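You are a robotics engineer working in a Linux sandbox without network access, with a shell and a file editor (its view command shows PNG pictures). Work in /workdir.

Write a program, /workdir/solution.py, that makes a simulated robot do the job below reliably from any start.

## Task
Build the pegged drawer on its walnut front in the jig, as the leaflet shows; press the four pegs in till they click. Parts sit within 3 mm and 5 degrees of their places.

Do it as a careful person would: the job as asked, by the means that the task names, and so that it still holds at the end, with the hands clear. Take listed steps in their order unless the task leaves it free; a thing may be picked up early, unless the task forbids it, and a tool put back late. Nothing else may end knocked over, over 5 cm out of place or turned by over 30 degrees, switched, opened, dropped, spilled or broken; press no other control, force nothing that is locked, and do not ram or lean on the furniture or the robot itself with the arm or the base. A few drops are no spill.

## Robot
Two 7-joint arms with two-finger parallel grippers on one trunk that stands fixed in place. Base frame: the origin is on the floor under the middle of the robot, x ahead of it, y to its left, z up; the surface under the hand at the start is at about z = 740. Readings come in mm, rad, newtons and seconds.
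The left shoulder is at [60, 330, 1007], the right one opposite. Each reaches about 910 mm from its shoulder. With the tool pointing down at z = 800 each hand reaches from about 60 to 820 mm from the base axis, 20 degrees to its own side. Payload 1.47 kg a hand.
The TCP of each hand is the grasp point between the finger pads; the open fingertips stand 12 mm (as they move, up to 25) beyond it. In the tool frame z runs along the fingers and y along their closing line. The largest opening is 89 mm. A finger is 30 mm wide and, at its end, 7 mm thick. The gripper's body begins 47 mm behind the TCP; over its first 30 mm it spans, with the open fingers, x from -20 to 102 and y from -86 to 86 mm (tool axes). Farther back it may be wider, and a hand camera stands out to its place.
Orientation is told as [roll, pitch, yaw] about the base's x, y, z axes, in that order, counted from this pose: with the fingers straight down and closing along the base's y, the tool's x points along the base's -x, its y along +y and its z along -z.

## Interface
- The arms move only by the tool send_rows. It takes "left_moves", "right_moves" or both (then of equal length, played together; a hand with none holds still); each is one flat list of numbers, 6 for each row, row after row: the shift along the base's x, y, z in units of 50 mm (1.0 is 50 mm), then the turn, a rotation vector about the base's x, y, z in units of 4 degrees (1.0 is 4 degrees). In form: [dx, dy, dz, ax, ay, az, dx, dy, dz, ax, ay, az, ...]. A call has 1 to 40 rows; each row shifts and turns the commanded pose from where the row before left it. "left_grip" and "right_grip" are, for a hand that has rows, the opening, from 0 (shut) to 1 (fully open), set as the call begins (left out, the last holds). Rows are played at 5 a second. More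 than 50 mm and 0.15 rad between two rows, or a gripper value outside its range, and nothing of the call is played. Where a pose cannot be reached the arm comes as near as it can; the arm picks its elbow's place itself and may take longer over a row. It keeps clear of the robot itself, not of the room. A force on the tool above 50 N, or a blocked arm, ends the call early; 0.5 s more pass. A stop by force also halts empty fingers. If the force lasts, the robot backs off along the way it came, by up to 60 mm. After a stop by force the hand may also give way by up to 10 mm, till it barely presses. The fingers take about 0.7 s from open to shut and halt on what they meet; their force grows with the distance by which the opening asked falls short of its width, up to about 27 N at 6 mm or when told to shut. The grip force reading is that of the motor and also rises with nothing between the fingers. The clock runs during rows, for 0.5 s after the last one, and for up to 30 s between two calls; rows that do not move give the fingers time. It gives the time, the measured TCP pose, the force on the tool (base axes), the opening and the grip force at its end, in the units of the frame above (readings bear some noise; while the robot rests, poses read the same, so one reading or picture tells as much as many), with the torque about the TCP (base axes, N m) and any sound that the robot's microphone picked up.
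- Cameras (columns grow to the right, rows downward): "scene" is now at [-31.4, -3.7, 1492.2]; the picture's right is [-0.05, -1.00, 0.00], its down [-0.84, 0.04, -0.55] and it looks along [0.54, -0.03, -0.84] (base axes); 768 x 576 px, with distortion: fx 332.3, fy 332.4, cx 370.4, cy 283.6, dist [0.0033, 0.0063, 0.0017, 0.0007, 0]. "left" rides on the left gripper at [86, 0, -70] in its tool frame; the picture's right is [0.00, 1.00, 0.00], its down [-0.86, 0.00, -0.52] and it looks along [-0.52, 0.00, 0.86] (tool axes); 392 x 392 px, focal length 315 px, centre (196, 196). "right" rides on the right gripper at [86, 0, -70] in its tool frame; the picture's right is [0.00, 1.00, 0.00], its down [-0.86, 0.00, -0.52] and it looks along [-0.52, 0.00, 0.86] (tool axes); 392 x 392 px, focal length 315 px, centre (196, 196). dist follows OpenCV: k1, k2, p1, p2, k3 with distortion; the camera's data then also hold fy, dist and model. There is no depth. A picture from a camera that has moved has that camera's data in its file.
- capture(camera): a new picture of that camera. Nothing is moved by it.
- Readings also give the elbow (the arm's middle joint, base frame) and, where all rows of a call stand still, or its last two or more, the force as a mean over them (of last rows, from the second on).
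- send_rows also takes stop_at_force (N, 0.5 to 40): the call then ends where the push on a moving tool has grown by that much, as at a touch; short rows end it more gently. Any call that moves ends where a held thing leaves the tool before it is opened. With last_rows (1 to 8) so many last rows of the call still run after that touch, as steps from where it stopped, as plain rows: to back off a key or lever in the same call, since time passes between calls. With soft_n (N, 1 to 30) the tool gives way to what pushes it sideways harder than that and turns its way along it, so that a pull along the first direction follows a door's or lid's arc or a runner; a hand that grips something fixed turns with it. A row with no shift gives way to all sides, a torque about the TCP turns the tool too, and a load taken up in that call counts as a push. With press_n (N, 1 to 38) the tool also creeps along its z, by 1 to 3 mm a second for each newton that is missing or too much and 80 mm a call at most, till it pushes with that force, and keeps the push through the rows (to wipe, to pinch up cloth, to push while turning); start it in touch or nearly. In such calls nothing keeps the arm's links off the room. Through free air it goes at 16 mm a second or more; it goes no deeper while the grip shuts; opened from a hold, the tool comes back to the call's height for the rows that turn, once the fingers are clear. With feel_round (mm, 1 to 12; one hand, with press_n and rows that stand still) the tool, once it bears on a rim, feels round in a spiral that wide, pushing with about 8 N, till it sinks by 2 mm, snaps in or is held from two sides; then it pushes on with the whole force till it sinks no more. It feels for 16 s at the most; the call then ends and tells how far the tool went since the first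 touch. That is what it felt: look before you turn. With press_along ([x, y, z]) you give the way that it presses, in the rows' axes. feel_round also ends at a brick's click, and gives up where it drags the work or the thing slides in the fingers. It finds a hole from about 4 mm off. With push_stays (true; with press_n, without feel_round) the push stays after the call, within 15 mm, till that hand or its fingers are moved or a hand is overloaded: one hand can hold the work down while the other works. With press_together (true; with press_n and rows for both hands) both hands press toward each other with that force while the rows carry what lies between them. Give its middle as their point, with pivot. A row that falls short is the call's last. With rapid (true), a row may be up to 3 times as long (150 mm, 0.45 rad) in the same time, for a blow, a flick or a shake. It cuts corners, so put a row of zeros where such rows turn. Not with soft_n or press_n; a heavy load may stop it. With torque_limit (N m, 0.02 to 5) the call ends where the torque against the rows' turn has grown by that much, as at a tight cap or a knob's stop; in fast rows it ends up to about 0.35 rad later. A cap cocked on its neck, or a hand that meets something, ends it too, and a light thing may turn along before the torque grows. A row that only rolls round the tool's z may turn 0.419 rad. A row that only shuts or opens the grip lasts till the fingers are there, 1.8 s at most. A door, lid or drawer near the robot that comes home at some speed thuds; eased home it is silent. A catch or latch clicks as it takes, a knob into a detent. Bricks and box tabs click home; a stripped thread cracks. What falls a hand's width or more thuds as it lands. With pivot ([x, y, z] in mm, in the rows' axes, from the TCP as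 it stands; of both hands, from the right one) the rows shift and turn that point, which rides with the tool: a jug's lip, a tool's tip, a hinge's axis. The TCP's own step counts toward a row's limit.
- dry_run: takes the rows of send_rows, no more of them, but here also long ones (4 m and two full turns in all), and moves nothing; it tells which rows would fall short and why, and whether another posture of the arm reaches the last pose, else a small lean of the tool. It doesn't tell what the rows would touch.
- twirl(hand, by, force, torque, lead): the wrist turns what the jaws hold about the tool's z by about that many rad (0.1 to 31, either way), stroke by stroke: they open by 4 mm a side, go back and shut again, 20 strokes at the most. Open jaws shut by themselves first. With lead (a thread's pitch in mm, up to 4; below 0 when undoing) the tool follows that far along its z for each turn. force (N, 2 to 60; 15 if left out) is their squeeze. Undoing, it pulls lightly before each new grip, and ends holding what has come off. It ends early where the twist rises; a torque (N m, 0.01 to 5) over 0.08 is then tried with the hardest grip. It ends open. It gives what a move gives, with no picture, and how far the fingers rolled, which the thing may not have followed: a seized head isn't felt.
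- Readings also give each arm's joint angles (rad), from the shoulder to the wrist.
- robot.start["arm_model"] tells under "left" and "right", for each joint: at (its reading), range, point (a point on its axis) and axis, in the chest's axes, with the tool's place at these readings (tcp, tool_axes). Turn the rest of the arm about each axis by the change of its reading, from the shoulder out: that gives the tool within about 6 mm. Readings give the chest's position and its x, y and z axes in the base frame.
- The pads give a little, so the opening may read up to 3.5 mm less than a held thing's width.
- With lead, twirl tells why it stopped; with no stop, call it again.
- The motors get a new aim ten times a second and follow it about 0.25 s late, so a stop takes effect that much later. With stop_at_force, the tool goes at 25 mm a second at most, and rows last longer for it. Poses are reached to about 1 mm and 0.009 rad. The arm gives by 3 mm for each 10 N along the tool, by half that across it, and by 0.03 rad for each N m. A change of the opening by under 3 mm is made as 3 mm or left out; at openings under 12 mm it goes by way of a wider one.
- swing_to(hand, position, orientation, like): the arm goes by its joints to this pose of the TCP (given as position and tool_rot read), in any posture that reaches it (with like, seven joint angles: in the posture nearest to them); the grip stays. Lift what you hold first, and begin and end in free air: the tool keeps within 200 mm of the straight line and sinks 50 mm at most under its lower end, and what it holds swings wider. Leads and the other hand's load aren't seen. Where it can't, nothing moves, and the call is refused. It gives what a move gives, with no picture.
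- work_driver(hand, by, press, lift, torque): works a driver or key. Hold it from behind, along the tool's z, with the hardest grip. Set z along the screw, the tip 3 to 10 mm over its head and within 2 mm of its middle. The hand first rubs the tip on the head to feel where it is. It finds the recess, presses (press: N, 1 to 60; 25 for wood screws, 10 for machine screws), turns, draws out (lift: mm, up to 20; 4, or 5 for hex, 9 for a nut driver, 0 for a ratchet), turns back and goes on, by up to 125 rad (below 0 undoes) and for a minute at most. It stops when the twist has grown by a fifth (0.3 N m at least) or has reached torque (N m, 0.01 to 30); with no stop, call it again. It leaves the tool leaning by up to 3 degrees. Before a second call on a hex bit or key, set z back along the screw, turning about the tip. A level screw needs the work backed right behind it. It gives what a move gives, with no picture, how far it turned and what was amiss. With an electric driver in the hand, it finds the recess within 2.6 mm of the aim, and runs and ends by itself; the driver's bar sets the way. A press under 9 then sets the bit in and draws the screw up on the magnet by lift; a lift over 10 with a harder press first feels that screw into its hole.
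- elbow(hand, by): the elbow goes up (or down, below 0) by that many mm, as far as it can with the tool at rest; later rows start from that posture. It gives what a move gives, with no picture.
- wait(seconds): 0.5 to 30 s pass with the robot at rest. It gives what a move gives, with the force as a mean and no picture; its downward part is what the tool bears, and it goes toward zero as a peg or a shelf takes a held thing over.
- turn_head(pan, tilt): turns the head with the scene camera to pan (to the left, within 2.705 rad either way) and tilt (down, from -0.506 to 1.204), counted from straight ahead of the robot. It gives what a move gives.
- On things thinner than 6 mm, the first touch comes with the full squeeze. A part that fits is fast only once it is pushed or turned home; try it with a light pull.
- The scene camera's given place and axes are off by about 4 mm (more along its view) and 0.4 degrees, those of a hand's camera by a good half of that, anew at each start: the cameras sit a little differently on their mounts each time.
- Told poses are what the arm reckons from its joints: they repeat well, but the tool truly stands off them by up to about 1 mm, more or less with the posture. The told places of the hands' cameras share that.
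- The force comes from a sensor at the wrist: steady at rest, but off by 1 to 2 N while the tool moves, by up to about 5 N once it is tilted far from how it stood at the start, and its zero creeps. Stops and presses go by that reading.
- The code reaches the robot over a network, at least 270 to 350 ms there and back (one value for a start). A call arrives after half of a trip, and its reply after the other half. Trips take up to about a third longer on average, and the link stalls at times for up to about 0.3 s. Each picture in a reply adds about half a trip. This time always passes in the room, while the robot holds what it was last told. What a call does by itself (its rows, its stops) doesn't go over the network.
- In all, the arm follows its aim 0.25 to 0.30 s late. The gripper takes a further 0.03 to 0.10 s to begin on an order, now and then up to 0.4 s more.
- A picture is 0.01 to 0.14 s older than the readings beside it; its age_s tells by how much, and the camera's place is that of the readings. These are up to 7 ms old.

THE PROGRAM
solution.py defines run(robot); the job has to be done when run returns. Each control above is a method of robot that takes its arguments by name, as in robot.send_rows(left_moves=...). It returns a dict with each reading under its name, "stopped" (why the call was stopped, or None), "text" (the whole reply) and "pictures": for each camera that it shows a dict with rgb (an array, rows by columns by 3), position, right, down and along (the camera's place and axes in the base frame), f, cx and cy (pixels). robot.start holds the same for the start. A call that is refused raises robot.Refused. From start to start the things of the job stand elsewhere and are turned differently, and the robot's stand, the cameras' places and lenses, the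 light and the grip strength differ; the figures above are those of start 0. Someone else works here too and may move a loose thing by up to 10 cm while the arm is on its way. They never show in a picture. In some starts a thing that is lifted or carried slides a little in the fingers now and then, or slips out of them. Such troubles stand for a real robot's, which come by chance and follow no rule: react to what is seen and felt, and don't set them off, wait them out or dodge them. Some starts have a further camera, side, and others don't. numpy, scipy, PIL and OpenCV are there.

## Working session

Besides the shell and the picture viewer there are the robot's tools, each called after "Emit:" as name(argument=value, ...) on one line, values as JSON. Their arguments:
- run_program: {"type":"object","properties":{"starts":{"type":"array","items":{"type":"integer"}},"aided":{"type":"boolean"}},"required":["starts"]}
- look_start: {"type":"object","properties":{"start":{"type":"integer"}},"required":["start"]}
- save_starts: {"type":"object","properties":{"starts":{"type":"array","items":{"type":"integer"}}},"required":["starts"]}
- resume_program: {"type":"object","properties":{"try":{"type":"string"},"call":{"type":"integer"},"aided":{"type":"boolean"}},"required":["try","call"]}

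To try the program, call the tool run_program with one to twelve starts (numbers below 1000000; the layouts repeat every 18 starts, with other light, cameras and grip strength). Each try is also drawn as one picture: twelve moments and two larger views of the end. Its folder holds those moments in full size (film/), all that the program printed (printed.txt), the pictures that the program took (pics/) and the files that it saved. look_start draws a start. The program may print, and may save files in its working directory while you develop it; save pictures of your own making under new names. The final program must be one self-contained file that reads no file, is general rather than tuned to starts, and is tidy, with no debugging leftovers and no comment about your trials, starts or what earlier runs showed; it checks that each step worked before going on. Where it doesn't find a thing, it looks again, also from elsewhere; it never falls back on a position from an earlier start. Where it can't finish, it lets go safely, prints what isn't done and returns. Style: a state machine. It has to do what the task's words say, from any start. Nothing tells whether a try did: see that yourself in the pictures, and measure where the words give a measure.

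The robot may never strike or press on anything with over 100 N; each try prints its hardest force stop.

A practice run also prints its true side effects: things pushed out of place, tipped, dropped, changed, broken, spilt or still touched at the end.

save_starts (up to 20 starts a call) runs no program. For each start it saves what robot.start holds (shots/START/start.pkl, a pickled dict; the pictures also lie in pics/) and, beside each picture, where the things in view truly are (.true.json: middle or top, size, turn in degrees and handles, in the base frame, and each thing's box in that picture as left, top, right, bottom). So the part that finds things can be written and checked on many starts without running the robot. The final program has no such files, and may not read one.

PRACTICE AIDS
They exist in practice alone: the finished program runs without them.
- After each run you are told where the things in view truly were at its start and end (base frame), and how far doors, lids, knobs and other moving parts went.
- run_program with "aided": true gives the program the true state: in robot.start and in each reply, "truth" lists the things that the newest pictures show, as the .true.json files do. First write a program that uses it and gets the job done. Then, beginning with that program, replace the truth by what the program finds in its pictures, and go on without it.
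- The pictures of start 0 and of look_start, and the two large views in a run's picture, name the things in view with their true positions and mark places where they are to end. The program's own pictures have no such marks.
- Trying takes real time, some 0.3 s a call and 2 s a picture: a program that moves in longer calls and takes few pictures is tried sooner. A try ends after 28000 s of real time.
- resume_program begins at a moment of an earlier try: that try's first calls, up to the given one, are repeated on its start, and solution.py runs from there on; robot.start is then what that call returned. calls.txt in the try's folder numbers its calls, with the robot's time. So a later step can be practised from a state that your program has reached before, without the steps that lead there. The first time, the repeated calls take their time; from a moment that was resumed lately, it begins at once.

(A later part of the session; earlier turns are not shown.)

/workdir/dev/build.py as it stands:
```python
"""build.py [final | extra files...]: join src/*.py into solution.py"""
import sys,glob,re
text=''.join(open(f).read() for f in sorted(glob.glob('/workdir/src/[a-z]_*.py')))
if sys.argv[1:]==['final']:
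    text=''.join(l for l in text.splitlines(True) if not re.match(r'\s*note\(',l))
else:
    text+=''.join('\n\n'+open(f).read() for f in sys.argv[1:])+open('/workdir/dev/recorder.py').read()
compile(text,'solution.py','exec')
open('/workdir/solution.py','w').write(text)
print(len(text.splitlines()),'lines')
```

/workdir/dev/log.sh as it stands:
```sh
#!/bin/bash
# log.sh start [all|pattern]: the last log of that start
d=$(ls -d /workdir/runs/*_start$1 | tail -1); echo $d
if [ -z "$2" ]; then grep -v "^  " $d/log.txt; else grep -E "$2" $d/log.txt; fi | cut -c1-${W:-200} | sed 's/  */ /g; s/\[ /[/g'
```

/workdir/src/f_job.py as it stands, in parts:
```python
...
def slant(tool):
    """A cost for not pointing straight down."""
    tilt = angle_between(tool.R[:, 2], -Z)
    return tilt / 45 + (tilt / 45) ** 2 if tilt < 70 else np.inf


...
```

```bash
cd /workdir && sed -i 's/(tilt \/ 45) \*\* 2 if tilt < 70 else/(tilt \/ 45) ** 2 if tilt < 58 else/' src/f_job.py && grep -n "tilt < 58" src/f_job.py && python3 dev/build.py && python3 -m pyflakes solution.py | head; cat dev/collect.py
```

```text
21:    return tilt / 45 + (tilt / 45) ** 2 if tilt < 58 else np.inf
2338 lines
import numpy as np, pickle, time
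from scipy.spatial.transform import Rotation as Rot
R0=np.diag([-1.,1,-1])
def ori(a): return Rot.from_euler('xyz',a,degrees=True).as_matrix()@R0
SH={'left':np.array([60,330,1007.]),'right':np.array([60,-330,1007.])}
SG={'left':1,'right':-1}
def slack(h,p,a):
    z=ori(a)[:,2]; d=np.array(p)-247*z-SH[h]; al=d@z; r=np.linalg.norm(d-al*z)
    return 649-np.hypot(al,r-76)
class B:
    def __init__(s,robot):
        s.r=robot; s.last=robot.start; s.quiet=False; s.pics={}
        s.cmd={h:(np.array(s.last[h+'_position']),np.degrees(s.last[h+'_tool_rot'])) for h in SH}
    def pose(s,h):
        return np.array(s.last[h+'_position']), Rot.from_euler('xyz',s.last[h+'_tool_rot']).as_matrix()@R0
    def show(s,h,tag=''):
        L=s.last;p,R=s.pose(h); e=p-s.cmd[h][0]; er=Rot.from_matrix(R@ori(s.cmd[h][1]).T).as_rotvec()*1000
        if s.quiet and not L['stopped'] and not L.get('heard') and np.linalg.norm(e)<3 and np.linalg.norm(er)<20: return
        print(tag,h[0],'cmd',np.round(s.cmd[h][0],1),np.round(s.cmd[h][1]),'err',np.round(e,1),np.round(er).astype(int),'F',L[h+'_wrist_force'],'w',L[h+'_width'],'t',L['clock'],(L['stopped'] or '')[:70],L.get('heard',''))
    def go(s,h,p=None,a=None,grip=None,step=45,astep=8,still=0,**kw):
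        p0,a0=s.cmd[h]
        a=a0 if a is None else np.array(a,float)
        p=p0 if p is None else np.array(p,float)
        n=int(max(1,np.ceil(np.linalg.norm(p-p0)/step),np.ceil(np.linalg.norm(a-a0)/astep)))
        Rs=[ori(a0+(a-a0)*i/n) for i in range(n+1)]
        rows=[list((p-p0)/n/50)+list(np.degrees(Rot.from_matrix(Rs[i+1]@Rs[i].T).as_rotvec())/4) for i in range(n)]+[[0]*6]*still
        s.cmd[h]=(p,a)
        while rows:
            k={h+'_moves':[float(v) for r in rows[:40] for v in r]}; rows=rows[40:]
            if grip is not None: k[h+'_grip']=grip
            s.last=s.r.send_rows(**k,**kw)
            if s.last['stopped']: break
        s.show(h)
        if s.last['stopped']:
            e=np.degrees(s.last[h+'_tool_rot']); e[2]+=360*np.round((a[2]-e[2])/360)
            s.cmd[h]=(s.pose(h)[0],e)
        return s.last
    def by(s,h,d,**kw): return s.go(h,s.cmd[h][0]+d,**kw)
    def shot(s,c,name):
        r=s.r.capture(camera=c)
        p=r['pictures'][c]
        s.pics[name]=dict(pic=p,read={k:v for k,v in s.last.items() if k not in('pictures','truth','text')},truth=r.get('truth'),cam=c)
        return r
    def save(s): pickle.dump(s.pics,open('pics.pkl','wb'))
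def run(robot):
    b=B(robot); b.quiet=True
    try: job(b)
    finally: b.save()
def job(b):
    def park(h):
        p=b.cmd[h][0].copy(); 
        d=p[:2]-SH[h][:2]; d*=min(1,600/np.linalg.norm(d))
        b.go(h,[*(SH[h][:2]+d),1080],[0,0,b.cmd[h][1][2]]); b.go(h,[420,SG[h]*520,1090],[0,0,SG[h]*60]); b.go(h,[130,SG[h]*680,1100],[0,0,SG[h]*90])
    def unpark(h): b.go(h,[420,SG[h]*520,1090],[0,0,SG[h]*60])
    park('left');park('right')
    b.last=b.r.turn_head(pan=0,tilt=0.98)
    T=b.shot('scene','scene')['truth']
    g=lambda n:[t for t in T if n in t['name']]
    F=np.array(g('bottom')[0]['centre'])+[-48,310,-74]
    def carry(h,name,key,c0,moves):
        rel=[]
        for i,(d,st) in enumerate(moves):
            r=b.by(h,d,step=st,still=1)
            tr=b.shot(h,f'{name}_h{i}')['truth']
            p=b.pose(h)[0]
            c=[t for t in tr if key in t['name']]
            if c:
                t=min(c,key=lambda t:np.linalg.norm(np.array(t['centre'])-p-c0)); e=np.array(t['centre'])-p-c0
                rel.append((np.round(e).astype(int).tolist(),t['tilt']))
            else: rel.append(None)
            if r['stopped']: print('LOST',name,i,rel,[(t['centre'],t['yaw'],t['tilt']) for t in b.shot('scene',name+'_lost')['truth'] if key in t['name']]); return False
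        if any(r is None or max(np.abs(r[0]))>2 or r[1]>1 for r in rel): print('SLID',name,rel)
        return True
    for h in SH:
        s=SG[h]; unpark(h)
        c=F+[0,s*60,0]
        while slack(h,[c[0],c[1],930],[0,0,0])<35: c[:2]+=(SH[h][:2]-c[:2])*0.01
        b.go(h,[c[0]-40,c[1],1020],[0,0,0]); b.shot(h,h+'_cal0')
        for i,(z,pi,y) in enumerate([(900,0,0),(900,0,90),(900,0,180),(900,0,250),(900,25,90),(880,-20,0),(900,25,0)]):
            b.go(h,[c[0]-(40 if pi>0 else 0),c[1],z],[0,pi,s*y],still=1); b.shot(h,f'{h}_cal{i+1}')
        b.go(h,[c[0]-20,c[1],1000],[0,0,0])
        if h=='left':
            S=np.array(g('left maple')[0]['centre'])
            b.go(h,[S[0]-30,S[1]-35,1000]); b.shot(h,'sides0')
            b.go(h,[S[0],S[1],960],grip=0.4,still=1); b.shot(h,'sides1')
            b.go(h,[S[0],S[1],897],step=15); b.go(h,grip=0,still=3); b.shot(h,'side_grip')
            c0=S-b.pose(h)[0]
            if carry(h,'side','left maple',c0,[([0,0,45],5),([-70,0,0],15),([-35,-150,0],20),([35,150,0],20),([70,0,0],15)]):
                b.go(h,[S[0],S[1],895],step=3,stop_at_force=4)
                if b.pose(h)[0][2]>912: b.go(h,still=3,press_n=8,feel_round=4)
            b.go(h,grip=0.4,still=2); b.go(h,[S[0],S[1],1000],[0,0,0])
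            for t in g('peg'):
                if t['tilt']>20:
                    P=np.array(t['centre']); b.go(h,[P[0]-30,P[1],1000],grip=1); b.shot(h,'lying0')
                    b.go(h,[P[0]-20,P[1],1000]); 
                    if abs(P[1]-S[1]+35)>150 or P[0]<S[0]-90: b.go(h,[P[0]-20,P[1],830],still=1); b.shot(h,'lying1'); b.go(h,[P[0]-20,P[1],1000])
            P=np.array([t for t in g('peg') if t['tilt']<20][0]['centre'])
            b.go(h,[P[0],P[1],1000],grip=1); b.go(h,[P[0],P[1],860],still=1); b.shot(h,'rack0')
            b.go(h,[P[0],P[1],820],grip=0.3,still=1); b.shot(h,'rack1')
            b.go(h,[P[0],P[1],794],step=5); b.go(h,grip=0,still=3); b.shot(h,'peg_grip')
            if carry(h,'peg','peg',P-b.pose(h)[0],[([0,0,30],6),([0,0,190],25),([0,-150,0],25),([0,150,0],25),([0,0,-190],25)]):
                b.go(h,[P[0],P[1],792],step=3,stop_at_force=4)
            b.go(h,grip=0.3,still=2); b.go(h,[P[0],P[1],1000],[0,0,0]);b.go(h,grip=1)
        else:
            t=g('back')[0]; P=np.array(t['centre']); y=(t['yaw']+150)%180-150
            ax=np.array([np.cos(np.radians(y)),np.sin(np.radians(y)),0])
            d=P[:2]-SH[h][:2]; d*=min(1,640/np.linalg.norm(d)); up=[*(SH[h][:2]+d),1000]
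            if slack(h,P+[0,0,100],[0,0,0])<25: P=P-40*ax*np.sign(ax[:2]@d)
            b.go(h,up,[0,0,y]); b.shot(h,'back0')
            b.go(h,[P[0],P[1],900],still=1); b.shot(h,'back1')
            b.go(h,[P[0],P[1],800],grip=0.85,still=1); b.shot(h,'back2')
            b.go(h,[P[0],P[1],762],step=6,stop_at_force=6); b.go(h,grip=0,still=3); b.shot(h,'back_grip')
            if carry(h,'back','back',np.array(t['centre'])-b.pose(h)[0],[([0,0,25],5),([0,0,100],20),([0,0,-100],20)]):
                b.by(h,[0,0,-26],step=3,stop_at_force=4)
            b.go(h,grip=0.85,still=2); b.go(h,[P[0],P[1],900]); b.go(h,up,grip=1)
            P=np.array(g('bottom')[0]['centre'])
            b.go(h,[P[0]-110,P[1],1020],[0,0,0]); b.shot(h,'bot0')
            b.go(h,[P[0],P[1],1000],[0,0,-90]); b.shot(h,'bot1')
            b.go(h,[P[0],P[1],915],grip=0.4,step=20); b.go(h,grip=0,still=3); b.shot(h,'bot_grip')
            if carry(h,'bot','bottom',P-b.pose(h)[0],[([0,0,40],5),([-50,0,130],20),([0,150,0],20),([0,-150,0],20),([50,0,-130],20)]):
                b.by(h,[0,0,-42],step=3,stop_at_force=4)
                if b.pose(h)[0][2]>930: b.go(h,still=3,press_n=8,feel_round=4)
            b.go(h,grip=0.4,still=2); b.by(h,[0,0,60])
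        park(h)
    b.shot('scene','scene_end')
python3.13: No module named pyflakes
```

Emit:
run_program(starts=[5,6,9,12,14,15,18,19,20,22,25,26])

```text
start 5: the program ran to its end; ended at 812 s after 422 calls; force stops 0; side effects: none; picture: runs/035_start5/film.png
truly, at the start (base frame, mm): left maple side middle [515.0, 215.0, 832.0], turned -90.0 degrees; right maple side middle [515.0, 145.0, 831.0], turned -90.0 degrees; housed maple back middle [439.0, -514.0, 748.0], turned 81.0 degrees; sliding plywood bottom middle [528.0, -410.0, 835.0], turned -90.0 degrees; button peg middle [380.0, 234.0, 763.0], turned -90.0 degrees; button peg middle [380.0, 198.0, 763.0], turned -90.0 degrees; button peg middle [380.0, 162.0, 763.0], turned -90.0 degrees; button peg middle [380.0, 126.0, 763.0], turned -90.0 degrees; grooved drawer front middle [480.0, -100.0, 761.0], turned -90.0 degrees; leaflet middle [797.0, -51.0, 873.0], turned -98.0 degrees
truly, at the end (base frame, mm): left maple side middle [484.0, 8.0, 846.0], turned -90.0 degrees; right maple side middle [484.0, -207.0, 846.0], turned -90.0 degrees; housed maple back middle [475.0, -99.0, 924.0], turned -90.0 degrees; sliding plywood bottom middle [528.0, -410.0, 835.0], turned -90.0 degrees; button peg middle [380.0, 234.0, 763.0], turned -90.0 degrees; button peg middle [380.0, 198.0, 763.0], turned -90.0 degrees; button peg middle [380.0, 162.0, 763.0], turned -90.0 degrees; button peg middle [463.0, -207.0, 940.0], turned -90.0 degrees
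press: the peg does not click home
press: the peg does not click home
press: the peg does not click home
press: the peg does not click home
press: the peg does not click home
press: the peg does not click home
press: the peg does not click home
press: the peg does not click home
Not done: peg, peg, peg, peg, bottom.
cpu 109 s, 67 pictures, 282 moves

start 6: the program ran to its end; ended at 870 s after 443 calls; force stops 0; side effects: none; picture: runs/035_start6/film.png
truly, at the start (base frame, mm): left maple side middle [465.0, 365.0, 832.0], turned -90.0 degrees; right maple side middle [465.0, 295.0, 831.0], turned -90.0 degrees; housed maple back middle [299.0, -75.0, 748.0], turned 103.0 degrees; sliding plywood bottom middle [478.0, -260.0, 835.0], turned -90.0 degrees; button peg middle [343.0, 425.0, 745.0], turned -139.0 degrees; button peg middle [330.0, 348.0, 763.0], turned -90.0 degrees; button peg middle [330.0, 312.0, 763.0], turned -90.0 degrees; button peg middle [330.0, 276.0, 763.0], turned -90.0 degrees; grooved drawer front middle [430.0, 50.0, 761.0], turned -90.0 degrees; leaflet middle [622.0, 156.0, 873.0], turned -88.0 degrees
truly, at the end (base frame, mm): left maple side middle [435.0, 158.0, 847.0], turned -90.0 degrees; right maple side middle [435.0, -57.0, 846.0], turned -90.0 degrees; housed maple back middle [427.0, 51.0, 925.0], turned -90.0 degrees; sliding plywood bottom middle [459.0, 50.0, 852.0], turned -90.0 degrees; button peg middle [443.0, 158.0, 923.0], turned 56.0 degrees; button peg middle [415.0, 158.0, 923.0], turned -90.0 degrees; button peg middle [443.0, -57.0, 923.0], turned -110.0 degrees; button peg middle [415.0, -57.0, 923.0], turned -90.0 degrees
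The drawer is built.
cpu 129 s, 102 pictures, 258 moves

start 9: the program ran to its end; ended at 1102 s after 518 calls; force stops 0; side effects: none; picture: runs/035_start9/film.png
truly, at the start (base frame, mm): left maple side middle [515.0, 315.0, 832.0], turned -90.0 degrees; right maple side middle [515.0, 245.0, 831.0], turned -90.0 degrees; housed maple back middle [410.0, -435.0, 748.0], turned 56.0 degrees; sliding plywood bottom middle [528.0, -310.0, 835.0], turned -90.0 degrees; button peg middle [380.0, 334.0, 763.0], turned -90.0 degrees; button peg middle [380.0, 298.0, 763.0], turned -90.0 degrees; button peg middle [380.0, 262.0, 763.0], turned -90.0 degrees; button peg middle [366.0, 55.0, 745.0], turned 124.0 degrees; grooved drawer front middle [480.0, 0.0, 761.0], turned -90.0 degrees; leaflet middle [686.0, 120.0, 873.0], turned -89.0 degrees
truly, at the end (base frame, mm): left maple side middle [485.0, 108.0, 847.0], turned -90.0 degrees; right maple side middle [484.0, -107.0, 846.0], turned -90.0 degrees; housed maple back middle [477.0, 0.0, 924.0], turned -90.0 degrees; sliding plywood bottom middle [509.0, 1.0, 852.0], turned -90.0 degrees; button peg middle [465.0, 108.0, 923.0], turned -92.0 degrees; button peg middle [493.0, -108.0, 923.0], turned -90.0 degrees; button peg middle [465.0, -108.0, 923.0], turned -91.0 degrees; button peg middle [493.0, 108.0, 923.0], turned -112.0 degrees
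The drawer is built.
cpu 203 s, 113 pictures, 303 moves

start 12: the program ran to its end; ended at 1074 s after 502 calls; force stops 0; side effects: none; picture: runs/035_start12/film.png
truly, at the start (base frame, mm): left maple side middle [515.0, 265.0, 832.0], turned -90.0 degrees; right maple side middle [515.0, 195.0, 831.0], turned -90.0 degrees; housed maple back middle [647.0, -109.0, 748.0], turned -105.0 degrees; sliding plywood bottom middle [528.0, -360.0, 835.0], turned -90.0 degrees; button peg middle [380.0, 284.0, 763.0], turned -90.0 degrees; button peg middle [380.0, 248.0, 763.0], turned -90.0 degrees; button peg middle [380.0, 212.0, 763.0], turned -90.0 degrees; button peg middle [380.0, 176.0, 763.0], turned -90.0 degrees; grooved drawer front middle [480.0, -50.0, 761.0], turned -90.0 degrees; leaflet middle [832.0, 28.0, 873.0], turned -90.0 degrees
truly, at the end (base frame, mm): left maple side middle [485.0, 58.0, 846.0], turned -90.0 degrees; right maple side middle [485.0, -157.0, 846.0], turned -90.0 degrees; housed maple back middle [477.0, -50.0, 924.0], turned -90.0 degrees; sliding plywood bottom middle [509.0, -50.0, 853.0], turned -90.0 degrees; button peg middle [465.0, 58.0, 923.0], turned -90.0 degrees; button peg middle [493.0, 58.0, 923.0], turned -90.0 degrees; button peg middle [494.0, -157.0, 923.0], turned 150.0 degrees; button peg middle [466.0, -157.0, 923.0], turned -119.0 degrees
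take: the right side slipped out of the fingers
seat: the back slipped out of the fingers
The drawer is built.
cpu 158 s, 111 pictures, 298 moves

start 14: the program ran to its end; ended at 1176 s after 544 calls; force stops 0; side effects: none; picture: runs/035_start14/film.png
truly, at the start (base frame, mm): left maple side middle [615.0, 115.0, 832.0], turned -90.0 degrees; right maple side middle [615.0, 45.0, 831.0], turned -90.0 degrees; housed maple back middle [484.0, -586.0, 748.0], turned -27.0 degrees; sliding plywood bottom middle [628.0, -510.0, 835.0], turned -90.0 degrees; button peg middle [470.0, 172.0, 745.0], turned 90.0 degrees; button peg middle [480.0, 98.0, 763.0], turned -90.0 degrees; button peg middle [480.0, 62.0, 763.0], turned -90.0 degrees; button peg middle [480.0, 26.0, 763.0], turned -90.0 degrees; grooved drawer front middle [580.0, -200.0, 761.0], turned -90.0 degrees
truly, at the end (base frame, mm): left maple side middle [585.0, -92.0, 847.0], turned -90.0 degrees; right maple side middle [585.0, -308.0, 846.0], turned -90.0 degrees; housed maple back middle [577.0, -200.0, 924.0], turned -90.0 degrees; sliding plywood bottom middle [609.0, -201.0, 852.0], turned -90.0 degrees; button peg middle [593.0, -92.0, 923.0], turned 28.0 degrees; button peg middle [565.0, -92.0, 923.0], turned -90.0 degrees; button peg middle [593.0, -308.0, 923.0], turned -91.0 degrees; button peg middle [565.0, -308.0, 923.0], turned -90.0 degrees
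The drawer is built.
cpu 243 s, 121 pictures, 316 moves

start 15: the program ran to its end; ended at 879 s after 435 calls; force stops 0; side effects: none; picture: runs/035_start15/film.png
truly, at the start (base frame, mm): left maple side middle [615.0, 265.0, 832.0], turned -90.0 degrees; right maple side middle [615.0, 195.0, 831.0], turned -90.0 degrees; housed maple back middle [510.0, -407.0, 748.0], turned 76.0 degrees; sliding plywood bottom middle [628.0, -360.0, 835.0], turned -90.0 degrees; button peg middle [419.0, 271.0, 745.0], turned -45.0 degrees; button peg middle [480.0, 248.0, 763.0], turned -90.0 degrees; button peg middle [480.0, 212.0, 763.0], turned -90.0 degrees; button peg middle [480.0, 176.0, 763.0], turned -90.0 degrees; grooved drawer front middle [580.0, -50.0, 761.0], turned -90.0 degrees; leaflet middle [823.0, 239.0, 873.0], turned -100.0 degrees
truly, at the end (base frame, mm): left maple side middle [585.0, 58.0, 846.0], turned -90.0 degrees; right maple side middle [584.0, -158.0, 846.0], turned -90.0 degrees; housed maple back middle [577.0, -50.0, 924.0], turned -90.0 degrees; sliding plywood bottom middle [609.0, -50.0, 852.0], turned -90.0 degrees; button peg middle [594.0, 58.0, 923.0], turned 71.0 degrees; button peg middle [566.0, 58.0, 923.0], turned -91.0 degrees; button peg middle [592.0, -158.0, 923.0], turned -30.0 degrees; button peg middle [564.0, -158.0, 923.0], turned -60.0 degrees
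The drawer is built.
cpu 118 s, 99 pictures, 253 moves

start 18: the program ran to its end; ended at 902 s after 460 calls; force stops 0; side effects: none; picture: runs/035_start18/film.png
truly, at the start (base frame, mm): left maple side middle [515.0, 265.0, 832.0], turned -90.0 degrees; right maple side middle [515.0, 195.0, 831.0], turned -90.0 degrees; housed maple back middle [328.0, -257.0, 748.0], turned -65.0 degrees; sliding plywood bottom middle [528.0, -360.0, 835.0], turned -90.0 degrees; button peg middle [381.0, 370.0, 745.0], turned 164.0 degrees; button peg middle [380.0, 248.0, 763.0], turned -90.0 degrees; button peg middle [380.0, 212.0, 763.0], turned -90.0 degrees; button peg middle [380.0, 176.0, 763.0], turned -90.0 degrees; grooved drawer front middle [480.0, -50.0, 761.0], turned -90.0 degrees; leaflet middle [756.0, 98.0, 873.0], turned -76.0 degrees
truly, at the end (base frame, mm): left maple side middle [485.0, 58.0, 847.0], turned -90.0 degrees; right maple side middle [484.0, -158.0, 846.0], turned -90.0 degrees; housed maple back middle [477.0, -50.0, 925.0], turned -90.0 degrees; sliding plywood bottom middle [509.0, -50.0, 852.0], turned -90.0 degrees; button peg middle [493.0, 58.0, 923.0], turned 104.0 degrees; button peg middle [465.0, 58.0, 923.0], turned -91.0 degrees; button peg middle [493.0, -158.0, 923.0], turned 149.0 degrees; button peg middle [465.0, -158.0, 923.0], turned -92.0 degrees
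take: the back is not where it was
The drawer is built.
cpu 129 s, 105 pictures, 271 moves

start 19: the program ran to its end; ended at 971 s after 457 calls; force stops 0; side effects: none; picture: runs/035_start19/film.png
truly, at the start (base frame, mm): left maple side middle [615.0, 215.0, 832.0], turned -90.0 degrees; right maple side middle [615.0, 145.0, 831.0], turned -90.0 degrees; housed maple back middle [559.0, -501.0, 748.0], turned -94.0 degrees; sliding plywood bottom middle [628.0, -410.0, 835.0], turned -90.0 degrees; button peg middle [480.0, 234.0, 763.0], turned -90.0 degrees; button peg middle [480.0, 198.0, 763.0], turned -90.0 degrees; button peg middle [480.0, 162.0, 763.0], turned -90.0 degrees; button peg middle [480.0, 126.0, 763.0], turned -90.0 degrees; grooved drawer front middle [580.0, -100.0, 761.0], turned -90.0 degrees
truly, at the end (base frame, mm): left maple side middle [585.0, 7.0, 846.0], turned -90.0 degrees; right maple side middle [584.0, -208.0, 846.0], turned -90.0 degrees; housed maple back middle [577.0, -100.0, 924.0], turned -90.0 degrees; sliding plywood bottom middle [609.0, -101.0, 852.0], turned -90.0 degrees; button peg middle [565.0, 7.0, 923.0], turned -89.0 degrees; button peg middle [592.0, -208.0, 923.0], turned -90.0 degrees; button peg middle [564.0, -208.0, 923.0], turned -91.0 degrees; button peg middle [593.0, 7.0, 923.0], turned 6.0 degrees
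seat: the peg slipped out of the fingers
The drawer is built.
cpu 176 s, 103 pictures, 268 moves

start 20: the program ran to its end; ended at 854 s after 426 calls; force stops 0; side effects: none; picture: runs/035_start20/film.png
truly, at the start (base frame, mm): left maple side middle [615.0, 265.0, 832.0], turned -90.0 degrees; right maple side middle [615.0, 195.0, 831.0], turned -90.0 degrees; housed maple back middle [508.0, -489.0, 748.0], turned -114.0 degrees; sliding plywood bottom middle [628.0, -360.0, 835.0], turned -90.0 degrees; button peg middle [532.0, 347.0, 745.0], turned 59.0 degrees; button peg middle [480.0, 248.0, 763.0], turned -90.0 degrees; button peg middle [480.0, 212.0, 763.0], turned -90.0 degrees; button peg middle [480.0, 176.0, 763.0], turned -90.0 degrees; grooved drawer front middle [580.0, -50.0, 761.0], turned -90.0 degrees; leaflet middle [798.0, 211.0, 873.0], turned -95.0 degrees
truly, at the end (base frame, mm): left maple side middle [585.0, 57.0, 847.0], turned -90.0 degrees; right maple side middle [584.0, -158.0, 846.0], turned -90.0 degrees; housed maple back middle [577.0, -50.0, 925.0], turned -90.0 degrees; sliding plywood bottom middle [609.0, -51.0, 852.0], turned -90.0 degrees; button peg middle [593.0, 57.0, 923.0], turned 71.0 degrees; button peg middle [565.0, 58.0, 923.0], turned -87.0 degrees; button peg middle [593.0, -158.0, 923.0], turned -30.0 degrees; button peg middle [565.0, -158.0, 923.0], turned -60.0 degrees
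The drawer is built.
cpu 115 s, 99 pictures, 250 moves

start 22: the program ran to its end; ended at 1385 s after 678 calls; force stops 0; side effects: none; picture: runs/035_start22/film.png
truly, at the start (base frame, mm): left maple side middle [565.0, 415.0, 832.0], turned -90.0 degrees; right maple side middle [565.0, 345.0, 831.0], turned -90.0 degrees; housed maple back middle [729.0, -96.0, 748.0], turned 61.0 degrees; sliding plywood bottom middle [578.0, -210.0, 835.0], turned -90.0 degrees; button peg middle [430.0, 434.0, 763.0], turned -90.0 degrees; button peg middle [430.0, 398.0, 763.0], turned -90.0 degrees; button peg middle [430.0, 362.0, 763.0], turned -90.0 degrees; button peg middle [372.0, 299.0, 745.0], turned 134.0 degrees; grooved drawer front middle [530.0, 100.0, 761.0], turned -90.0 degrees
truly, at the end (base frame, mm): left maple side middle [536.0, 207.0, 847.0], turned -90.0 degrees; right maple side middle [534.0, -8.0, 846.0], turned -90.0 degrees; housed maple back middle [527.0, 100.0, 925.0], turned -90.0 degrees; sliding plywood bottom middle [559.0, 100.0, 852.0], turned -90.0 degrees; button peg middle [516.0, 208.0, 923.0], turned -118.0 degrees; button peg middle [543.0, -8.0, 923.0], turned -90.0 degrees; button peg middle [515.0, -8.0, 923.0], turned -90.0 degrees; button peg middle [544.0, 207.0, 923.0], turned -39.0 degrees
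seat: the peg does not go into the side
seat: the peg does not go into the side
seat: the peg does not go into the side
The drawer is built.
cpu 185 s, 130 pictures, 444 moves

start 25: the program ran to its end; ended at 1001 s after 479 calls; force stops 0; side effects: none; picture: runs/035_start25/film.png
truly, at the start (base frame, mm): left maple side middle [465.0, 315.0, 832.0], turned -90.0 degrees; right maple side middle [465.0, 245.0, 831.0], turned -90.0 degrees; housed maple back middle [356.0, -374.0, 748.0], turned 97.0 degrees; sliding plywood bottom middle [478.0, -310.0, 835.0], turned -90.0 degrees; button peg middle [330.0, 334.0, 763.0], turned -90.0 degrees; button peg middle [330.0, 298.0, 763.0], turned -90.0 degrees; button peg middle [330.0, 262.0, 763.0], turned -90.0 degrees; button peg middle [258.0, 121.0, 745.0], turned -55.0 degrees; grooved drawer front middle [430.0, 0.0, 761.0], turned -90.0 degrees; leaflet middle [707.0, 80.0, 873.0], turned -92.0 degrees
truly, at the end (base frame, mm): left maple side middle [435.0, 107.0, 847.0], turned -90.0 degrees; right maple side middle [434.0, -108.0, 846.0], turned -90.0 degrees; housed maple back middle [427.0, 0.0, 925.0], turned -90.0 degrees; sliding plywood bottom middle [459.0, 0.0, 852.0], turned -90.0 degrees; button peg middle [415.0, 108.0, 923.0], turned -91.0 degrees; button peg middle [442.0, -108.0, 923.0], turned -90.0 degrees; button peg middle [414.0, -108.0, 923.0], turned -91.0 degrees; button peg middle [443.0, 108.0, 923.0], turned 70.0 degrees
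seat: cannot see how the left side sits in the fingers
seat: the left hand did not reach its place
seat: the left side does not go into its housing
The drawer is built.
cpu 159 s, 114 pictures, 280 moves

start 26: the program ran to its end; ended at 1049 s after 486 calls; force stops 0; side effects: none; picture: runs/035_start26/film.png
truly, at the start (base frame, mm): left maple side middle [515.0, 315.0, 832.0], turned -90.0 degrees; right maple side middle [515.0, 245.0, 831.0], turned -90.0 degrees; housed maple back middle [317.0, -81.0, 748.0], turned -76.0 degrees; sliding plywood bottom middle [528.0, -310.0, 835.0], turned -90.0 degrees; button peg middle [380.0, 334.0, 763.0], turned -90.0 degrees; button peg middle [380.0, 298.0, 763.0], turned -90.0 degrees; button peg middle [380.0, 262.0, 763.0], turned -90.0 degrees; button peg middle [451.0, 197.0, 745.0], turned 77.0 degrees; grooved drawer front middle [480.0, 0.0, 761.0], turned -90.0 degrees; leaflet middle [716.0, 73.0, 873.0], turned -105.0 degrees
truly, at the end (base frame, mm): left maple side middle [484.0, 108.0, 847.0], turned -90.0 degrees; right maple side middle [484.0, -108.0, 846.0], turned -90.0 degrees; housed maple back middle [477.0, 0.0, 925.0], turned -90.0 degrees; sliding plywood bottom middle [509.0, 0.0, 852.0], turned -90.0 degrees; button peg middle [465.0, 108.0, 923.0], turned -90.0 degrees; button peg middle [492.0, -108.0, 923.0], turned -90.0 degrees; button peg middle [464.0, -108.0, 923.0], turned -90.0 degrees; button peg middle [493.0, 108.0, 923.0], turned 21.0 degrees
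The drawer is built.
cpu 137 s, 108 pictures, 286 moves
```

```bash
cd /workdir; cp -r src tmp/src_035; W=150 dev/log.sh 5 "^calibrated|^side|^in place|^second|^gap|^enter|^socket|^press|^pushed|^measure back" | head -48; n=$(grep -n "^socket" runs/035_start5/log.txt | head -1 | cut -d: -f1); sed -n "$((n-12)),$((n+4))p" runs/035_start5/log.txt | cut -c1-190 | sed 's/  */ /g'
```

```text
/workdir/runs/035_start5
calibrated left [480.31 -101.2 769.92 -0.02 0.01 -0.16] [-0.51 0.51 0.32 -0.25 0.16 0.01] 0.87
calibrated right [479.62 -100.35 770.39 -0.06 0.02 0.04] [1.68 -2.22 4.34 -0.14 0.32 0.11] 0.86
side [-0.01 0.31 -0.58 0.12 -0.03 0.1 ]
in place right side [175] [-0.01 0.47 -0.26 0.06 -0.07 0.04]
side [-0.55 0.13 -0.32 0.01 -0.16 0.02]
in place left side [233] [0.33 0.48 -0.11 0.12 0. -0.25]
measure back [475.67 -101.22 970.64 -2.37 -0.34 -0.1 ] 2 in hand moved [0.8 -1.42 -0.15 -0.36 -0.05 -0.16]
measure back [474.74 -99.13 944.79 -2.28 -0.35 -0.12] 1 in hand moved [0. 0.17 0.46 0.1 -0.12 0. ]
measure back [474.93 -100.2 936.77 -1.82 0.1 -0.1 ] 1 in hand moved [0.07 -0.03 -0.78 -0.06 -0. 0.02]
enter back [0.11 0.1 -3.62] [0.7, 0.5, -1.2]
measure back [474.64 -101.2 933.97 -0. -0.01 0.22] 1 in hand moved [-0.18 -1.12 0.93 0.04 -0.12 -0.02]
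second end [-2.11 -0.32 -2.96] [-2.74 -0.72 -3.06] [0.6, 0.4, -1.4]
measure back [477.25 -99.84 931.88 0.01 -0.23 0.1 ] 1 in hand moved [0. 0.46 -0.09 0.01 -0.05 -0.02]
gap -0.37 0.30
in place back [263] [-0.15 0.8 -0.05 -0. -0.13 -0.16]
enter peg [1.56 0.6 -4.55] [0.5, 0.3, -0.2]
press 7 [0.35 -0.3 -0.19] [-0.6 -0.2 6.9] [0.24 0.04 0. ] 2.99 None
press 11 [0.21 0.3 -0.18] [0.6 -0.1 10.8] [0.22 0.07 0. ] 3.01 None
press 15 [0.51 0.15 -0.27] [-0.5 -0.3 14. ] [0.28 0.09 0. ] 2.91 None
press 7 [-0.25 -0.4 -0.08] [0.7 0.3 6.1] [0.2 0.03 0. ] 3.10 None
press 2 [-0.05 -0.2 -0.09] [0.3 0. 1.5] [0.17 0.04 0. ] 3.09 None
socket [-0.06 0.56 -0.41] [0.04 -0.42 -10.16]
press 7 [0.15 0. 0.01] [-0.7 0. 7.5] [0.22 0.05 0. ] 3.00 None
press 11 [-0.29 -0.1 -0.28] [0.7 0. 11. ] [0.16 0.04 0. ] 2.71 None
press 15 [0.11 0.01 -0.38] [-2. -0.3 14.7] [0.24 0.06 0. ] 2.61 None
press 7 [-0.19 0.1 -0.38] [0.8 0.1 6.4] [0.16 0.06 0. ] 2.61 None
press 2 [-0.25 -0.2 -0.29] [0.7 0.3 1.7] [0.13 0.03 0. ] 2.69 None
socket [0.74 0.56 -0.81] [0.04 -0.42 -10.16]
press 7 [0.05 0. 0.01] [-0.9 -0.2 8. ] [0.21 0.06 0. ] 2.89 None
press 11 [0.06 -0.6 -0.08] [-0.3 0.3 10.5] [0.23 -0. 0. ] 2.80 None
press 15 [0.11 0.35 -0.18] [-0.6 -0.5 15. ] [0.25 0.04 0. ] 2.70 None
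press 7 [0. -0.35 -0.28] [1. 0.2 7.2] [0.17 0. 0. ] 2.60 None
press 2 [0.2 0.05 -0.29] [0.6 0.1 2.5] [0.15 0.04 0. ] 2.59 None
socket [-0.91 -0.69 -0.91] [0.04 -0.42 -10.16]
press 7 [0.05 0.2 -0.1 ] [-0.6 -0.1 6.1] [0.23 0.08 0. ] 2.59 None
press 11 [0.26 -0.04 -0.09] [-1.1 0.1 11.8] [0.27 0.07 0. ] 2.60 None
press 15 [-0.09 0.1 -0.08] [1. 0. 14.1] [0.23 0.07 0. ] 2.61 None
press 7 [0.05 -0.19 -0.09] [-0.4 0.4 7.1] [0.24 0.03 0. ] 2.60 None
press 2 [0.1 0.2 0. ] [-0.1 0. 2.2] [0.19 0.06 0. ] 2.69 None
socket [-0.81 0.61 -0.81] [0.04 -0.42 -10.16]
press 7 [-0.05 0.5 -0.1 ] [-0.6 -0.5 6.1] [0.22 0.13 0. ] 2.39 None
press 11 [0.25 0.25 -0.18] [-1.3 0. 11.7] [0.27 0.13 0. ] 2.30 None
press 15 [-0.19 -0.05 -1.57] [1.5 -0.1 13.1] [0.22 0.14 0. ] 0.91 None
press 7 [0.25 0.45 -1.69] [-0.9 0. 7.3] [0.28 0.15 0. ] 0.80 None
press 2 [0.1 0.5 -1.7] [0.1 -0.2 2.2] [0.19 0.11 0. ] 0.79 None
socket [0.89 -0.53 -2.71] [0.04 -0.42 -10.16]
press 8 [0.05 0. -0.1 ] [0.2 -0.1 6.7] [0.19 0.06 0. ] 19.00 None
 send r t=431.1 p=[ 463.5 -206.3 975.5] tilt=[0.3 2.3] yaw=-180.0 F=[0.6, 0.0, 0.0] w=13.2 q=[ 0.6 -0.1 -0.3 2.2 -0. 1.2 0.3] 
 send r t=432.7 p=[ 463.8 -206.4 972.4] tilt=[0.3 2.3] yaw=-180.0 F=[0.5, 0.1, 0.6] w=12.9 q=[ 0.6 -0.1 -0.3 2.2 -0. 1.1 0.3] stopped in row 3 (right hand): the force on the tool chang
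 send r t=434.6 p=[ 463.9 -206.8 972.2] tilt=[0.4 2. ] yaw=-179.9 F=[-0.1, -0.1, 7.5] w=12.9 q=[ 0.6 -0.1 -0.3 2.2 -0. 1.1 0.3] 
press 7 [ 0.35 -0.3 -0.19] [-0.6 -0.2 6.9] [0.24 0.04 0. ] 2.99 None
 send r t=436.4 p=[ 463.4 -206.3 972.2] tilt=[0.5 1.6] yaw=180.0 F=[1.1, 0.0, 11.4] w=12.9 q=[ 0.6 -0.1 -0.2 2.2 -0. 1.1 0.3] 
press 11 [ 0.21 0.3 -0.18] [ 0.6 -0.1 10.8] [0.22 0.07 0. ] 3.01 None
 send r t=438.3 p=[ 463.6 -206.4 972.1] tilt=[0.5 1.5] yaw=180.0 F=[0.0, -0.2, 14.6] w=12.9 q=[ 0.6 -0.1 -0.2 2.2 -0. 1.1 0.3] 
press 15 [ 0.51 0.15 -0.27] [-0.5 -0.3 14. ] [0.28 0.09 0. ] 2.91 None
 send r t=440.1 p=[ 463.1 -207. 972.3] tilt=[0.5 1.8] yaw=180.0 F=[1.2, 0.4, 6.7] w=12.9 q=[ 0.6 -0.1 -0.2 2.2 -0. 1.1 0.3] 
press 7 [-0.25 -0.4 -0.08] [0.7 0.3 6.1] [0.2 0.03 0. ] 3.10 None
 send r t=441.9 p=[ 463.6 -206.6 972.3] tilt=[0.3 2.1] yaw=180.0 F=[0.8, 0.1, 2.1] w=12.9 q=[ 0.6 -0.1 -0.2 2.2 -0. 1.1 0.3] 
press 2 [-0.05 -0.2 -0.09] [0.3 0. 1.5] [0.17 0.04 0. ] 3.09 None
socket [-0.06 0.56 -0.41] [ 0.04 -0.42 -10.16]
 send r t=443.0 p=[ 464.4 -206.6 973.7] tilt=[0.3 2.3] yaw=180.0 F=[0.2, 0.1, -0.2] w=12.9 q=[ 0.6 -0.1 -0.2 2.2 -0. 1.2 0.3] 
 send r t=444.5 p=[ 464.8 -206.4 972.2] tilt=[0.3 2.3] yaw=180.0 F=[0.3, 0.1, 0.2] w=12.9 q=[ 0.5 -0.1 -0.2 2.2 -0. 1.1 0.3] stopped in row 3 (right hand): the force on the tool change
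 send r t=446.4 p=[ 464.7 -206.5 972.2] tilt=[0.4 2. ] yaw=-179.9 F=[-0.4, 0.1, 7.7] w=12.9 q=[ 0.5 -0.1 -0.2 2.2 -0. 1.1 0.3] 
press 7 [0.15 0. 0.01] [-0.7 0. 7.5] [0.22 0.05 0. ] 3.00 None
```

```bash
cd /workdir && W=130 dev/log.sh 22 "^calibrated|^side|^in place|^second|^gap|^enter|^socket|^pushed|^TROUBLE|^plan" | head -75; for s in 6 9 12 14 15 18 19 20 25 26; do W=100 dev/log.sh $s "^gap|^in place back" | tail -n +2 | tr '\n' '|'; echo; done
```

```text
/workdir/runs/035_start22
calibrated left [528.49 100.12 769.42 -0.01 0.02 0.08] [-0.53 -3.37 0.72 0.03 0.22 -0.35] 0.96
calibrated right [530.17 100.26 770.7 -0.01 0.01 -0.09] [0.04 -3.1 3.07 -0.34 -0.04 0.18] 0.95
plan right side left 2.40 [0. 0. 145.61 180. -0. 0. ]
side [0.48 0.48 -0.1 0.07 -0.05 -0.08]
in place right side [224] [0.56 0.44 -0.49 0.01 -0.05 -0.19]
plan left side left 2.14 [0. 0. 145.61 180. -0. 0. ]
side [-0.99 -0.17 0.66 0.13 0.31 -0.09]
in place left side [295] [0.36 0.39 -0.24 0.09 0.16 -0.17]
plan back right 7.82 [0. 2.17 8.98 123.4 -123.4 8.09]
enter back [-0.81 0.58 -2.69] [0.0, -0.2, -1.2]
second end [-2.34 0.04 -3.69] [-1.81 -0.59 -4.36] [0.0, -0.2, -1.0]
gap 0.21 0.30
in place back [380] [-0.72 0.56 0.01 -0.1 -0.07 -0.14]
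plan peg left 4.09 [0. 0. 50.96 127.28 127.28 0. ]
enter peg [-0.5 0.46 -4.28] [0.0, 0.2, 0.1]
socket [-0.09 -0.11 -6.46] [1.5 -0.3 -10.22]
pushed peg True -1.22
in place peg [31] [0.13 0.33 0.51 -0.12 -0.21 -0.36]
plan peg left 3.92 [0. 0. 50.96 180. -0. 0. ]
enter peg [-1.04 -0.52 -5.14] [-0.1, 0.4, -0.1]
socket [-0.48 -0.3 -6.09] [0.65 0.08 -9.75]
pushed peg True -0.74
in place peg [24] [-0.06 0.32 0.18 0.14 0. 0.08]
plan peg left 4.13 [0. 0. 50.96 180. -0. 0. ]
enter peg [-0.19 -0.35 -4.64] [0.3, 0.6, 0.0]
socket [-0.76 -0.53 -4.97] [0.6 0.15 -10.08]
pushed peg True -1.20
in place peg [35] [-0.04 0.02 0.01 0.3 0.37 -0.13]
plan peg left 12.99 [4.11 22.4 38.03 104.6 87.15 -53.29]
enter peg [-0.37 0.66 -4.99] [-0.9, -0.6, -0.5]
socket [0.35 0.11 0.05] [-0.3 0.84 -10.63]
socket [0.36 0.46 0.19] [-0.3 0.84 -10.63]
socket [-0.29 0.1 -0.01] [-0.3 0.84 -10.63]
socket [-0.84 0.45 0.38] [-0.3 0.84 -10.63]
socket [-0.03 0.12 0.2 ] [-0.3 0.84 -10.63]
socket [1.13 -0.2 -0.02] [-0.3 0.84 -10.63]
TROUBLE the peg does not go into the side
enter peg [-0.27 0.54 -4.47] [-1.2, -0.5, -0.3]
socket [-0.19 -0.15 0.47] [-0.4 0.61 -10.41]
socket [-0.05 0.76 0.26] [-0.4 0.61 -10.41]
socket [-0.84 -0.1 0.39] [-0.4 0.61 -10.41]
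socket [-0.29 1.06 0.39] [-0.4 0.61 -10.41]
socket [0.18 -1.07 0.33] [-0.4 0.61 -10.41]
socket [-0.08 0.27 0.33] [-0.4 0.61 -10.41]
TROUBLE the peg does not go into the side
enter peg [-0.42 0.79 -4.33] [-0.9, -0.7, 0.1]
socket [-0.14 0.2 0.24] [-0.26 0.85 -10.42]
socket [-0.16 0.59 0.08] [-0.26 0.85 -10.42]
socket [-0.81 -0.21 0.3 ] [-0.26 0.85 -10.42]
socket [-0.94 0.66 0.18] [-0.26 0.85 -10.42]
socket [-0.12 -0.35 0.22] [-0.26 0.85 -10.42]
socket [1.28 -0.03 0.32] [-0.26 0.85 -10.42]
TROUBLE the peg does not go into the side
plan peg left 6.54 [12.67 -18.38 36.53 -55.39 -105.46 -34.61]
plan peg left 10.40 [0. 22.12 40.73 101.5 101.5 -41.01]
plan peg left 9.45 [0. 20.63 43.45 107.91 107.91 -32.99]
plan peg left 15.27 [0. 22.12 40.73 101.5 101.5 -41.01]
plan peg left 9.61 [-0. 20.63 43.45 107.91 107.91 -32.99]
plan peg left 10.07 [-0. 20.63 43.45 107.91 107.91 -32.99]
plan peg left 11.34 [0. 22.12 40.73 101.5 101.5 -41.01]
plan peg left 9.72 [0. 20.63 43.45 107.91 107.91 -32.99]
plan peg left 12.39 [0. 22.12 40.73 101.5 101.5 -41.01]
plan peg left 9.68 [-0. 22.12 40.73 101.5 101.5 -41.01]
plan peg left 9.44 [0. 22.12 40.73 101.5 101.5 -41.01]
plan peg left 11.75 [0. 22.12 40.73 101.5 101.5 -41.01]
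plan peg left 10.17 [0. 20.63 43.45 107.91 107.91 -32.99]
plan peg left 10.76 [0. 22.12 40.73 101.5 101.5 -41.01]
plan peg left 9.71 [0. 22.12 40.73 101.5 101.5 -41.01]
plan peg right 11.66 [-20.63 0. 43.45 -0. 146. 0. ]
plan peg right 11.62 [-0. -20.63 43.45 -107.91 107.91 32.99]
plan peg left 9.58 [-0. 20.63 43.45 107.91 107.91 -32.99]
plan peg left 9.96 [0. 20.63 43.45 107.91 107.91 -32.99]
plan peg left 9.42 [0. 20.63 43.45 107.91 107.91 -32.99]
plan peg left 9.71 [-0. 20.63 43.45 107.91 107.91 -32.99]
gap -0.50 0.30|in place back [338] [0.47 -0.16 0.01 -0.22 -0.13 -0.07]|
gap 0.58 0.30|in place back [255] [-0.22 -0.3 -0.47 -0.11 -0.34 -0.43]|
gap -0.08 0.30|in place back [325] [0.06 -0.04 -0.2 0.03 -0.15 -0.04]|
gap 0.66 0.30|gap 0.78 0.57|gap -0.49 0.88|in place back [360] [0.26 0.45 -0.15 0.07 -0.09 -0.1 ]|
gap -0.07 0.30|in place back [382] [-0.02 -0.14 -0.18 -0.19 -0.08 0.04]|
gap 0.13 0.30|in place back [345] [0.2 0.32 -0.19 -0.23 -0.12 -0.48]|
gap -0.14 0.30|in place back [359] [0.08 -0.17 -0.2 0.1 -0.17 -0.13]|
gap -0.63 0.30|in place back [347] [0.16 0.13 -0.1 0.16 0.01 -0.13]|
gap -0.30 0.30|in place back [346] [0.28 -0.33 -0.23 -0.3 0.05 -0.18]|
gap 0.04 0.30|in place back [286] [0.35 -0.14 0.18 -0.15 -0.28 0.2 ]|
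```

```bash
cd /workdir && n=$(grep -n "^plan peg left 12.99" runs/035_start22/log.txt | head -1 | cut -d: -f1); sed -n "$((n)),$((n+50))p" runs/035_start22/log.txt | grep -v "^credible" | cut -c1-170 | sed 's/  */ /g; s/q=\[[^]]*\]//'; W=130 dev/log.sh 22 "^enter|^socket|^pushed|^measure peg" | tail -9
```

```text
plan peg left 12.99 [ 4.11 22.4 38.03 104.6 87.15 -53.29]
 swing r t=677.7 p=[ 533.7 154.5 1070.1] tilt=[30. -0.1] yaw=139.8 F=[0.5, -0.1, 0.1] w=88.9  
 send r t=680.4 p=[535.4 154.5 996.4] tilt=[44.9 -0.1] yaw=140.1 F=[0.2, 0.1, -0.1] w=88.9  
 send l t=683.6 p=[ 399.4 279.6 1070.3] tilt=[12.9 7.4] yaw=-60.1 F=[-0.3, 0.7, 0.5] w=88.9  
 swing l t=690.0 p=[ 399.3 312.6 1069.5] tilt=[-12.4 27.4] yaw=49.6 F=[-0.5, 0.1, 0.4] w=88.9  
 send l t=693.6 p=[398.8 312.9 796.2] tilt=[-12.4 27.2] yaw=24.3 F=[-0.8, 0.5, 0.2] w=25.9  
 pic 79 left t=694
refit peg [352.98 291.64 743.59 61.29 78.49 98.03] 0.97 79
refit peg [352.97 291.6 743.67 61.27 78.53 98.06] 0.97 79
 send l t=695.4 p=[398.7 312.9 796.5] tilt=[-12.4 27.1] yaw=24.3 F=[-0.8, 0.3, 0.3] w=25.9  
 send l t=697.9 p=[385.3 306.4 770.9] tilt=[-12.4 27.2] yaw=24.3 F=[-0.4, 0.1, 0.4] w=25.9  
 send l t=699.8 p=[385.2 306.4 771. ] tilt=[-12.4 27.2] yaw=24.3 F=[-0.4, 0.3, 0.4] w=12.9  
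 send l t=702.3 p=[384.9 306.5 811.5] tilt=[-12.4 27.1] yaw=24.3 F=[-0.4, 0.2, 0.2] w=12.9  
 send l t=719.3 p=[546.3 231.1 990.7] tilt=[-53. 10.] yaw=-101.0 F=[-0.4, -0.9, -0.5] w=12.9  
 pic 80 left t=719
 pic 81 right t=719
measure peg [542.19 209.69 954.01 1.92 -1.17 -0.49] 2 in hand moved [ 0.14 1.62 1.47 1.89 -0.92 -0.03]
 send l t=725.4 p=[547.1 231.7 971.7] tilt=[-55.1 10.7] yaw=-100.6 F=[-0.8, -1.2, -0.5] w=12.9  
 pic 82 left t=725
 pic 83 right t=725
measure peg [542.15 209.22 935.81 -0.34 -0.3 -0.42] 1 in hand moved [-0.22 0.21 -0.06 -0.23 -0.14 -0.01]
 send l t=728.5 p=[548.1 230.7 971. ] tilt=[-55.2 10.7] yaw=-99.8 F=[-0.6, -0.9, -0.5] w=12.9  
 send l t=729.8 p=[548.1 230.8 963.8] tilt=[-54.7 10.6] yaw=-99.7 F=[-0.9, -0.6, -0.5] w=12.9  
 pic 84 left t=730
 pic 85 right t=730
measure peg [542.96 208.93 927.28 -0.12 0.2 0.08] 1 in hand moved [-0. 0.34 -0.48 -0.29 -0.1 -0. ]
enter peg [-0.37 0.66 -4.99] [-0.9, -0.6, -0.5]
 send l t=732.3 p=[548. 230.7 961.7] tilt=[-54.1 11.1] yaw=-100.1 F=[-0.7, -1.1, -0.4] w=12.9  
 send l t=733.9 p=[548.5 230.7 958.5] tilt=[-54.1 11.1] yaw=-100.1 F=[-0.9, -0.9, 0.1] w=12.9  stopped in row 3 (left hand): the f
 send l t=735.9 p=[548.4 231. 958.5] tilt=[-54.3 10.9] yaw=-100.3 F=[-0.9, -1.5, 6.1] w=12.9  
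press 7 [0.12 0.12 0.08] [ 0. -0.6 6. ] [ 0.2 -0. 0. ] 3.73 None
 send l t=737.8 p=[548.2 231.1 958.2] tilt=[-54.5 10.7] yaw=-100.5 F=[-0.2, -0.3, 11.5] w=12.9  
press 11 [ 0.13 0.1 -0.19] [ 0.7 0.6 11.4] [ 0.17 -0.03 0. ] 3.47 None
 send l t=739.7 p=[548. 231.6 958.1] tilt=[-54.6 10.5] yaw=-100.7 F=[0.5, -0.9, 15.1] w=12.9  
press 15 [ 0.08 0.54 -0.27] [ 1.4 0. 15. ] [0.13 0. 0. ] 3.38 None
 send l t=741.8 p=[548.3 231.1 958.3] tilt=[-54.2 10.8] yaw=-100.4 F=[-0.7, -0.1, 7.0] w=12.9  
press 7 [ 0.07 0.28 -0.17] [0.2 0.8 6.9] [ 0.14 -0.03 0. ] 3.48 None
 send l t=743.7 p=[548.7 230.7 958.4] tilt=[-54.1 11.1] yaw=-100.3 F=[-0.9, -0.4, 2.4] w=12.9  
press 2 [ 0.23 -0. -0.1 ] [0. 0.5 2.3] [ 0.18 -0.06 0. ] 3.55 None
socket [0.35 0.11 0.05] [ -0.3 0.84 -10.63]
 send l t=744.8 p=[548.4 231. 960.3] tilt=[-54.1 10.9] yaw=-99.4 F=[-1.1, -0.9, -0.8] w=12.9  
 send l t=746.4 p=[548.8 231.1 958.5] tilt=[-54.5 10.8] yaw=-99.4 F=[-1.0, -1.2, 0.3] w=12.9  stopped in row 3 (left hand): the fo
 send l t=748.4 p=[548.6 231.3 958.3] tilt=[-54.7 10.8] yaw=-99.8 F=[-0.9, -1.6, 6.7] w=12.9  
press 7 [-0.07 0.08 -0.14] [ 0.1 -0.4 6.4] [ 0.17 -0.02 0. ] 3.65 None
 send l t=750.4 p=[548.4 231.3 958.2] tilt=[-54.8 10.4] yaw=-99.8 F=[-0.9, -1.2, 11.4] w=12.9  
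press 11 [-0.01 -0.04 -0.21] [ 0.1 0. 11.1] [ 0.17 -0.02 0. ] 3.59 None
 send l t=752.3 p=[548.5 231.4 958.1] tilt=[-54.9 10.5] yaw=-100.0 F=[-1.7, -1.0, 15.0] w=12.9  
socket [1.28 -0.03 0.32] [-0.26 0.85 -10.42]
measure peg [543.32 209.44 952.27 -0.37 1.07 -0.68] 2 in hand moved [-0.98 1.49 0.59 -0.39 1.08 -0.02]
measure peg [543.86 207.79 935.11 0.35 0.12 -0.74] 1 in hand moved [0.08 -0.73 -0.48 0.22 -0.03 0.01]
measure peg [543.3 208.34 928.01 -0.1 -0.04 -0.66] 1 in hand moved [-0.04 0. 0.42 0.14 -0.09 -0. ]
enter peg [-0.5 0.05 -3.86] [-0.3, -0.4, 0.3]
socket [-0.59 -0.53 -6.01] [-0.15 -0.13 -10.15]
pushed peg True -0.86
enter bottom [0.9 0.73 -5.14] [0.2, 0.0, -1.3]
pushed bottom False -0.15
```

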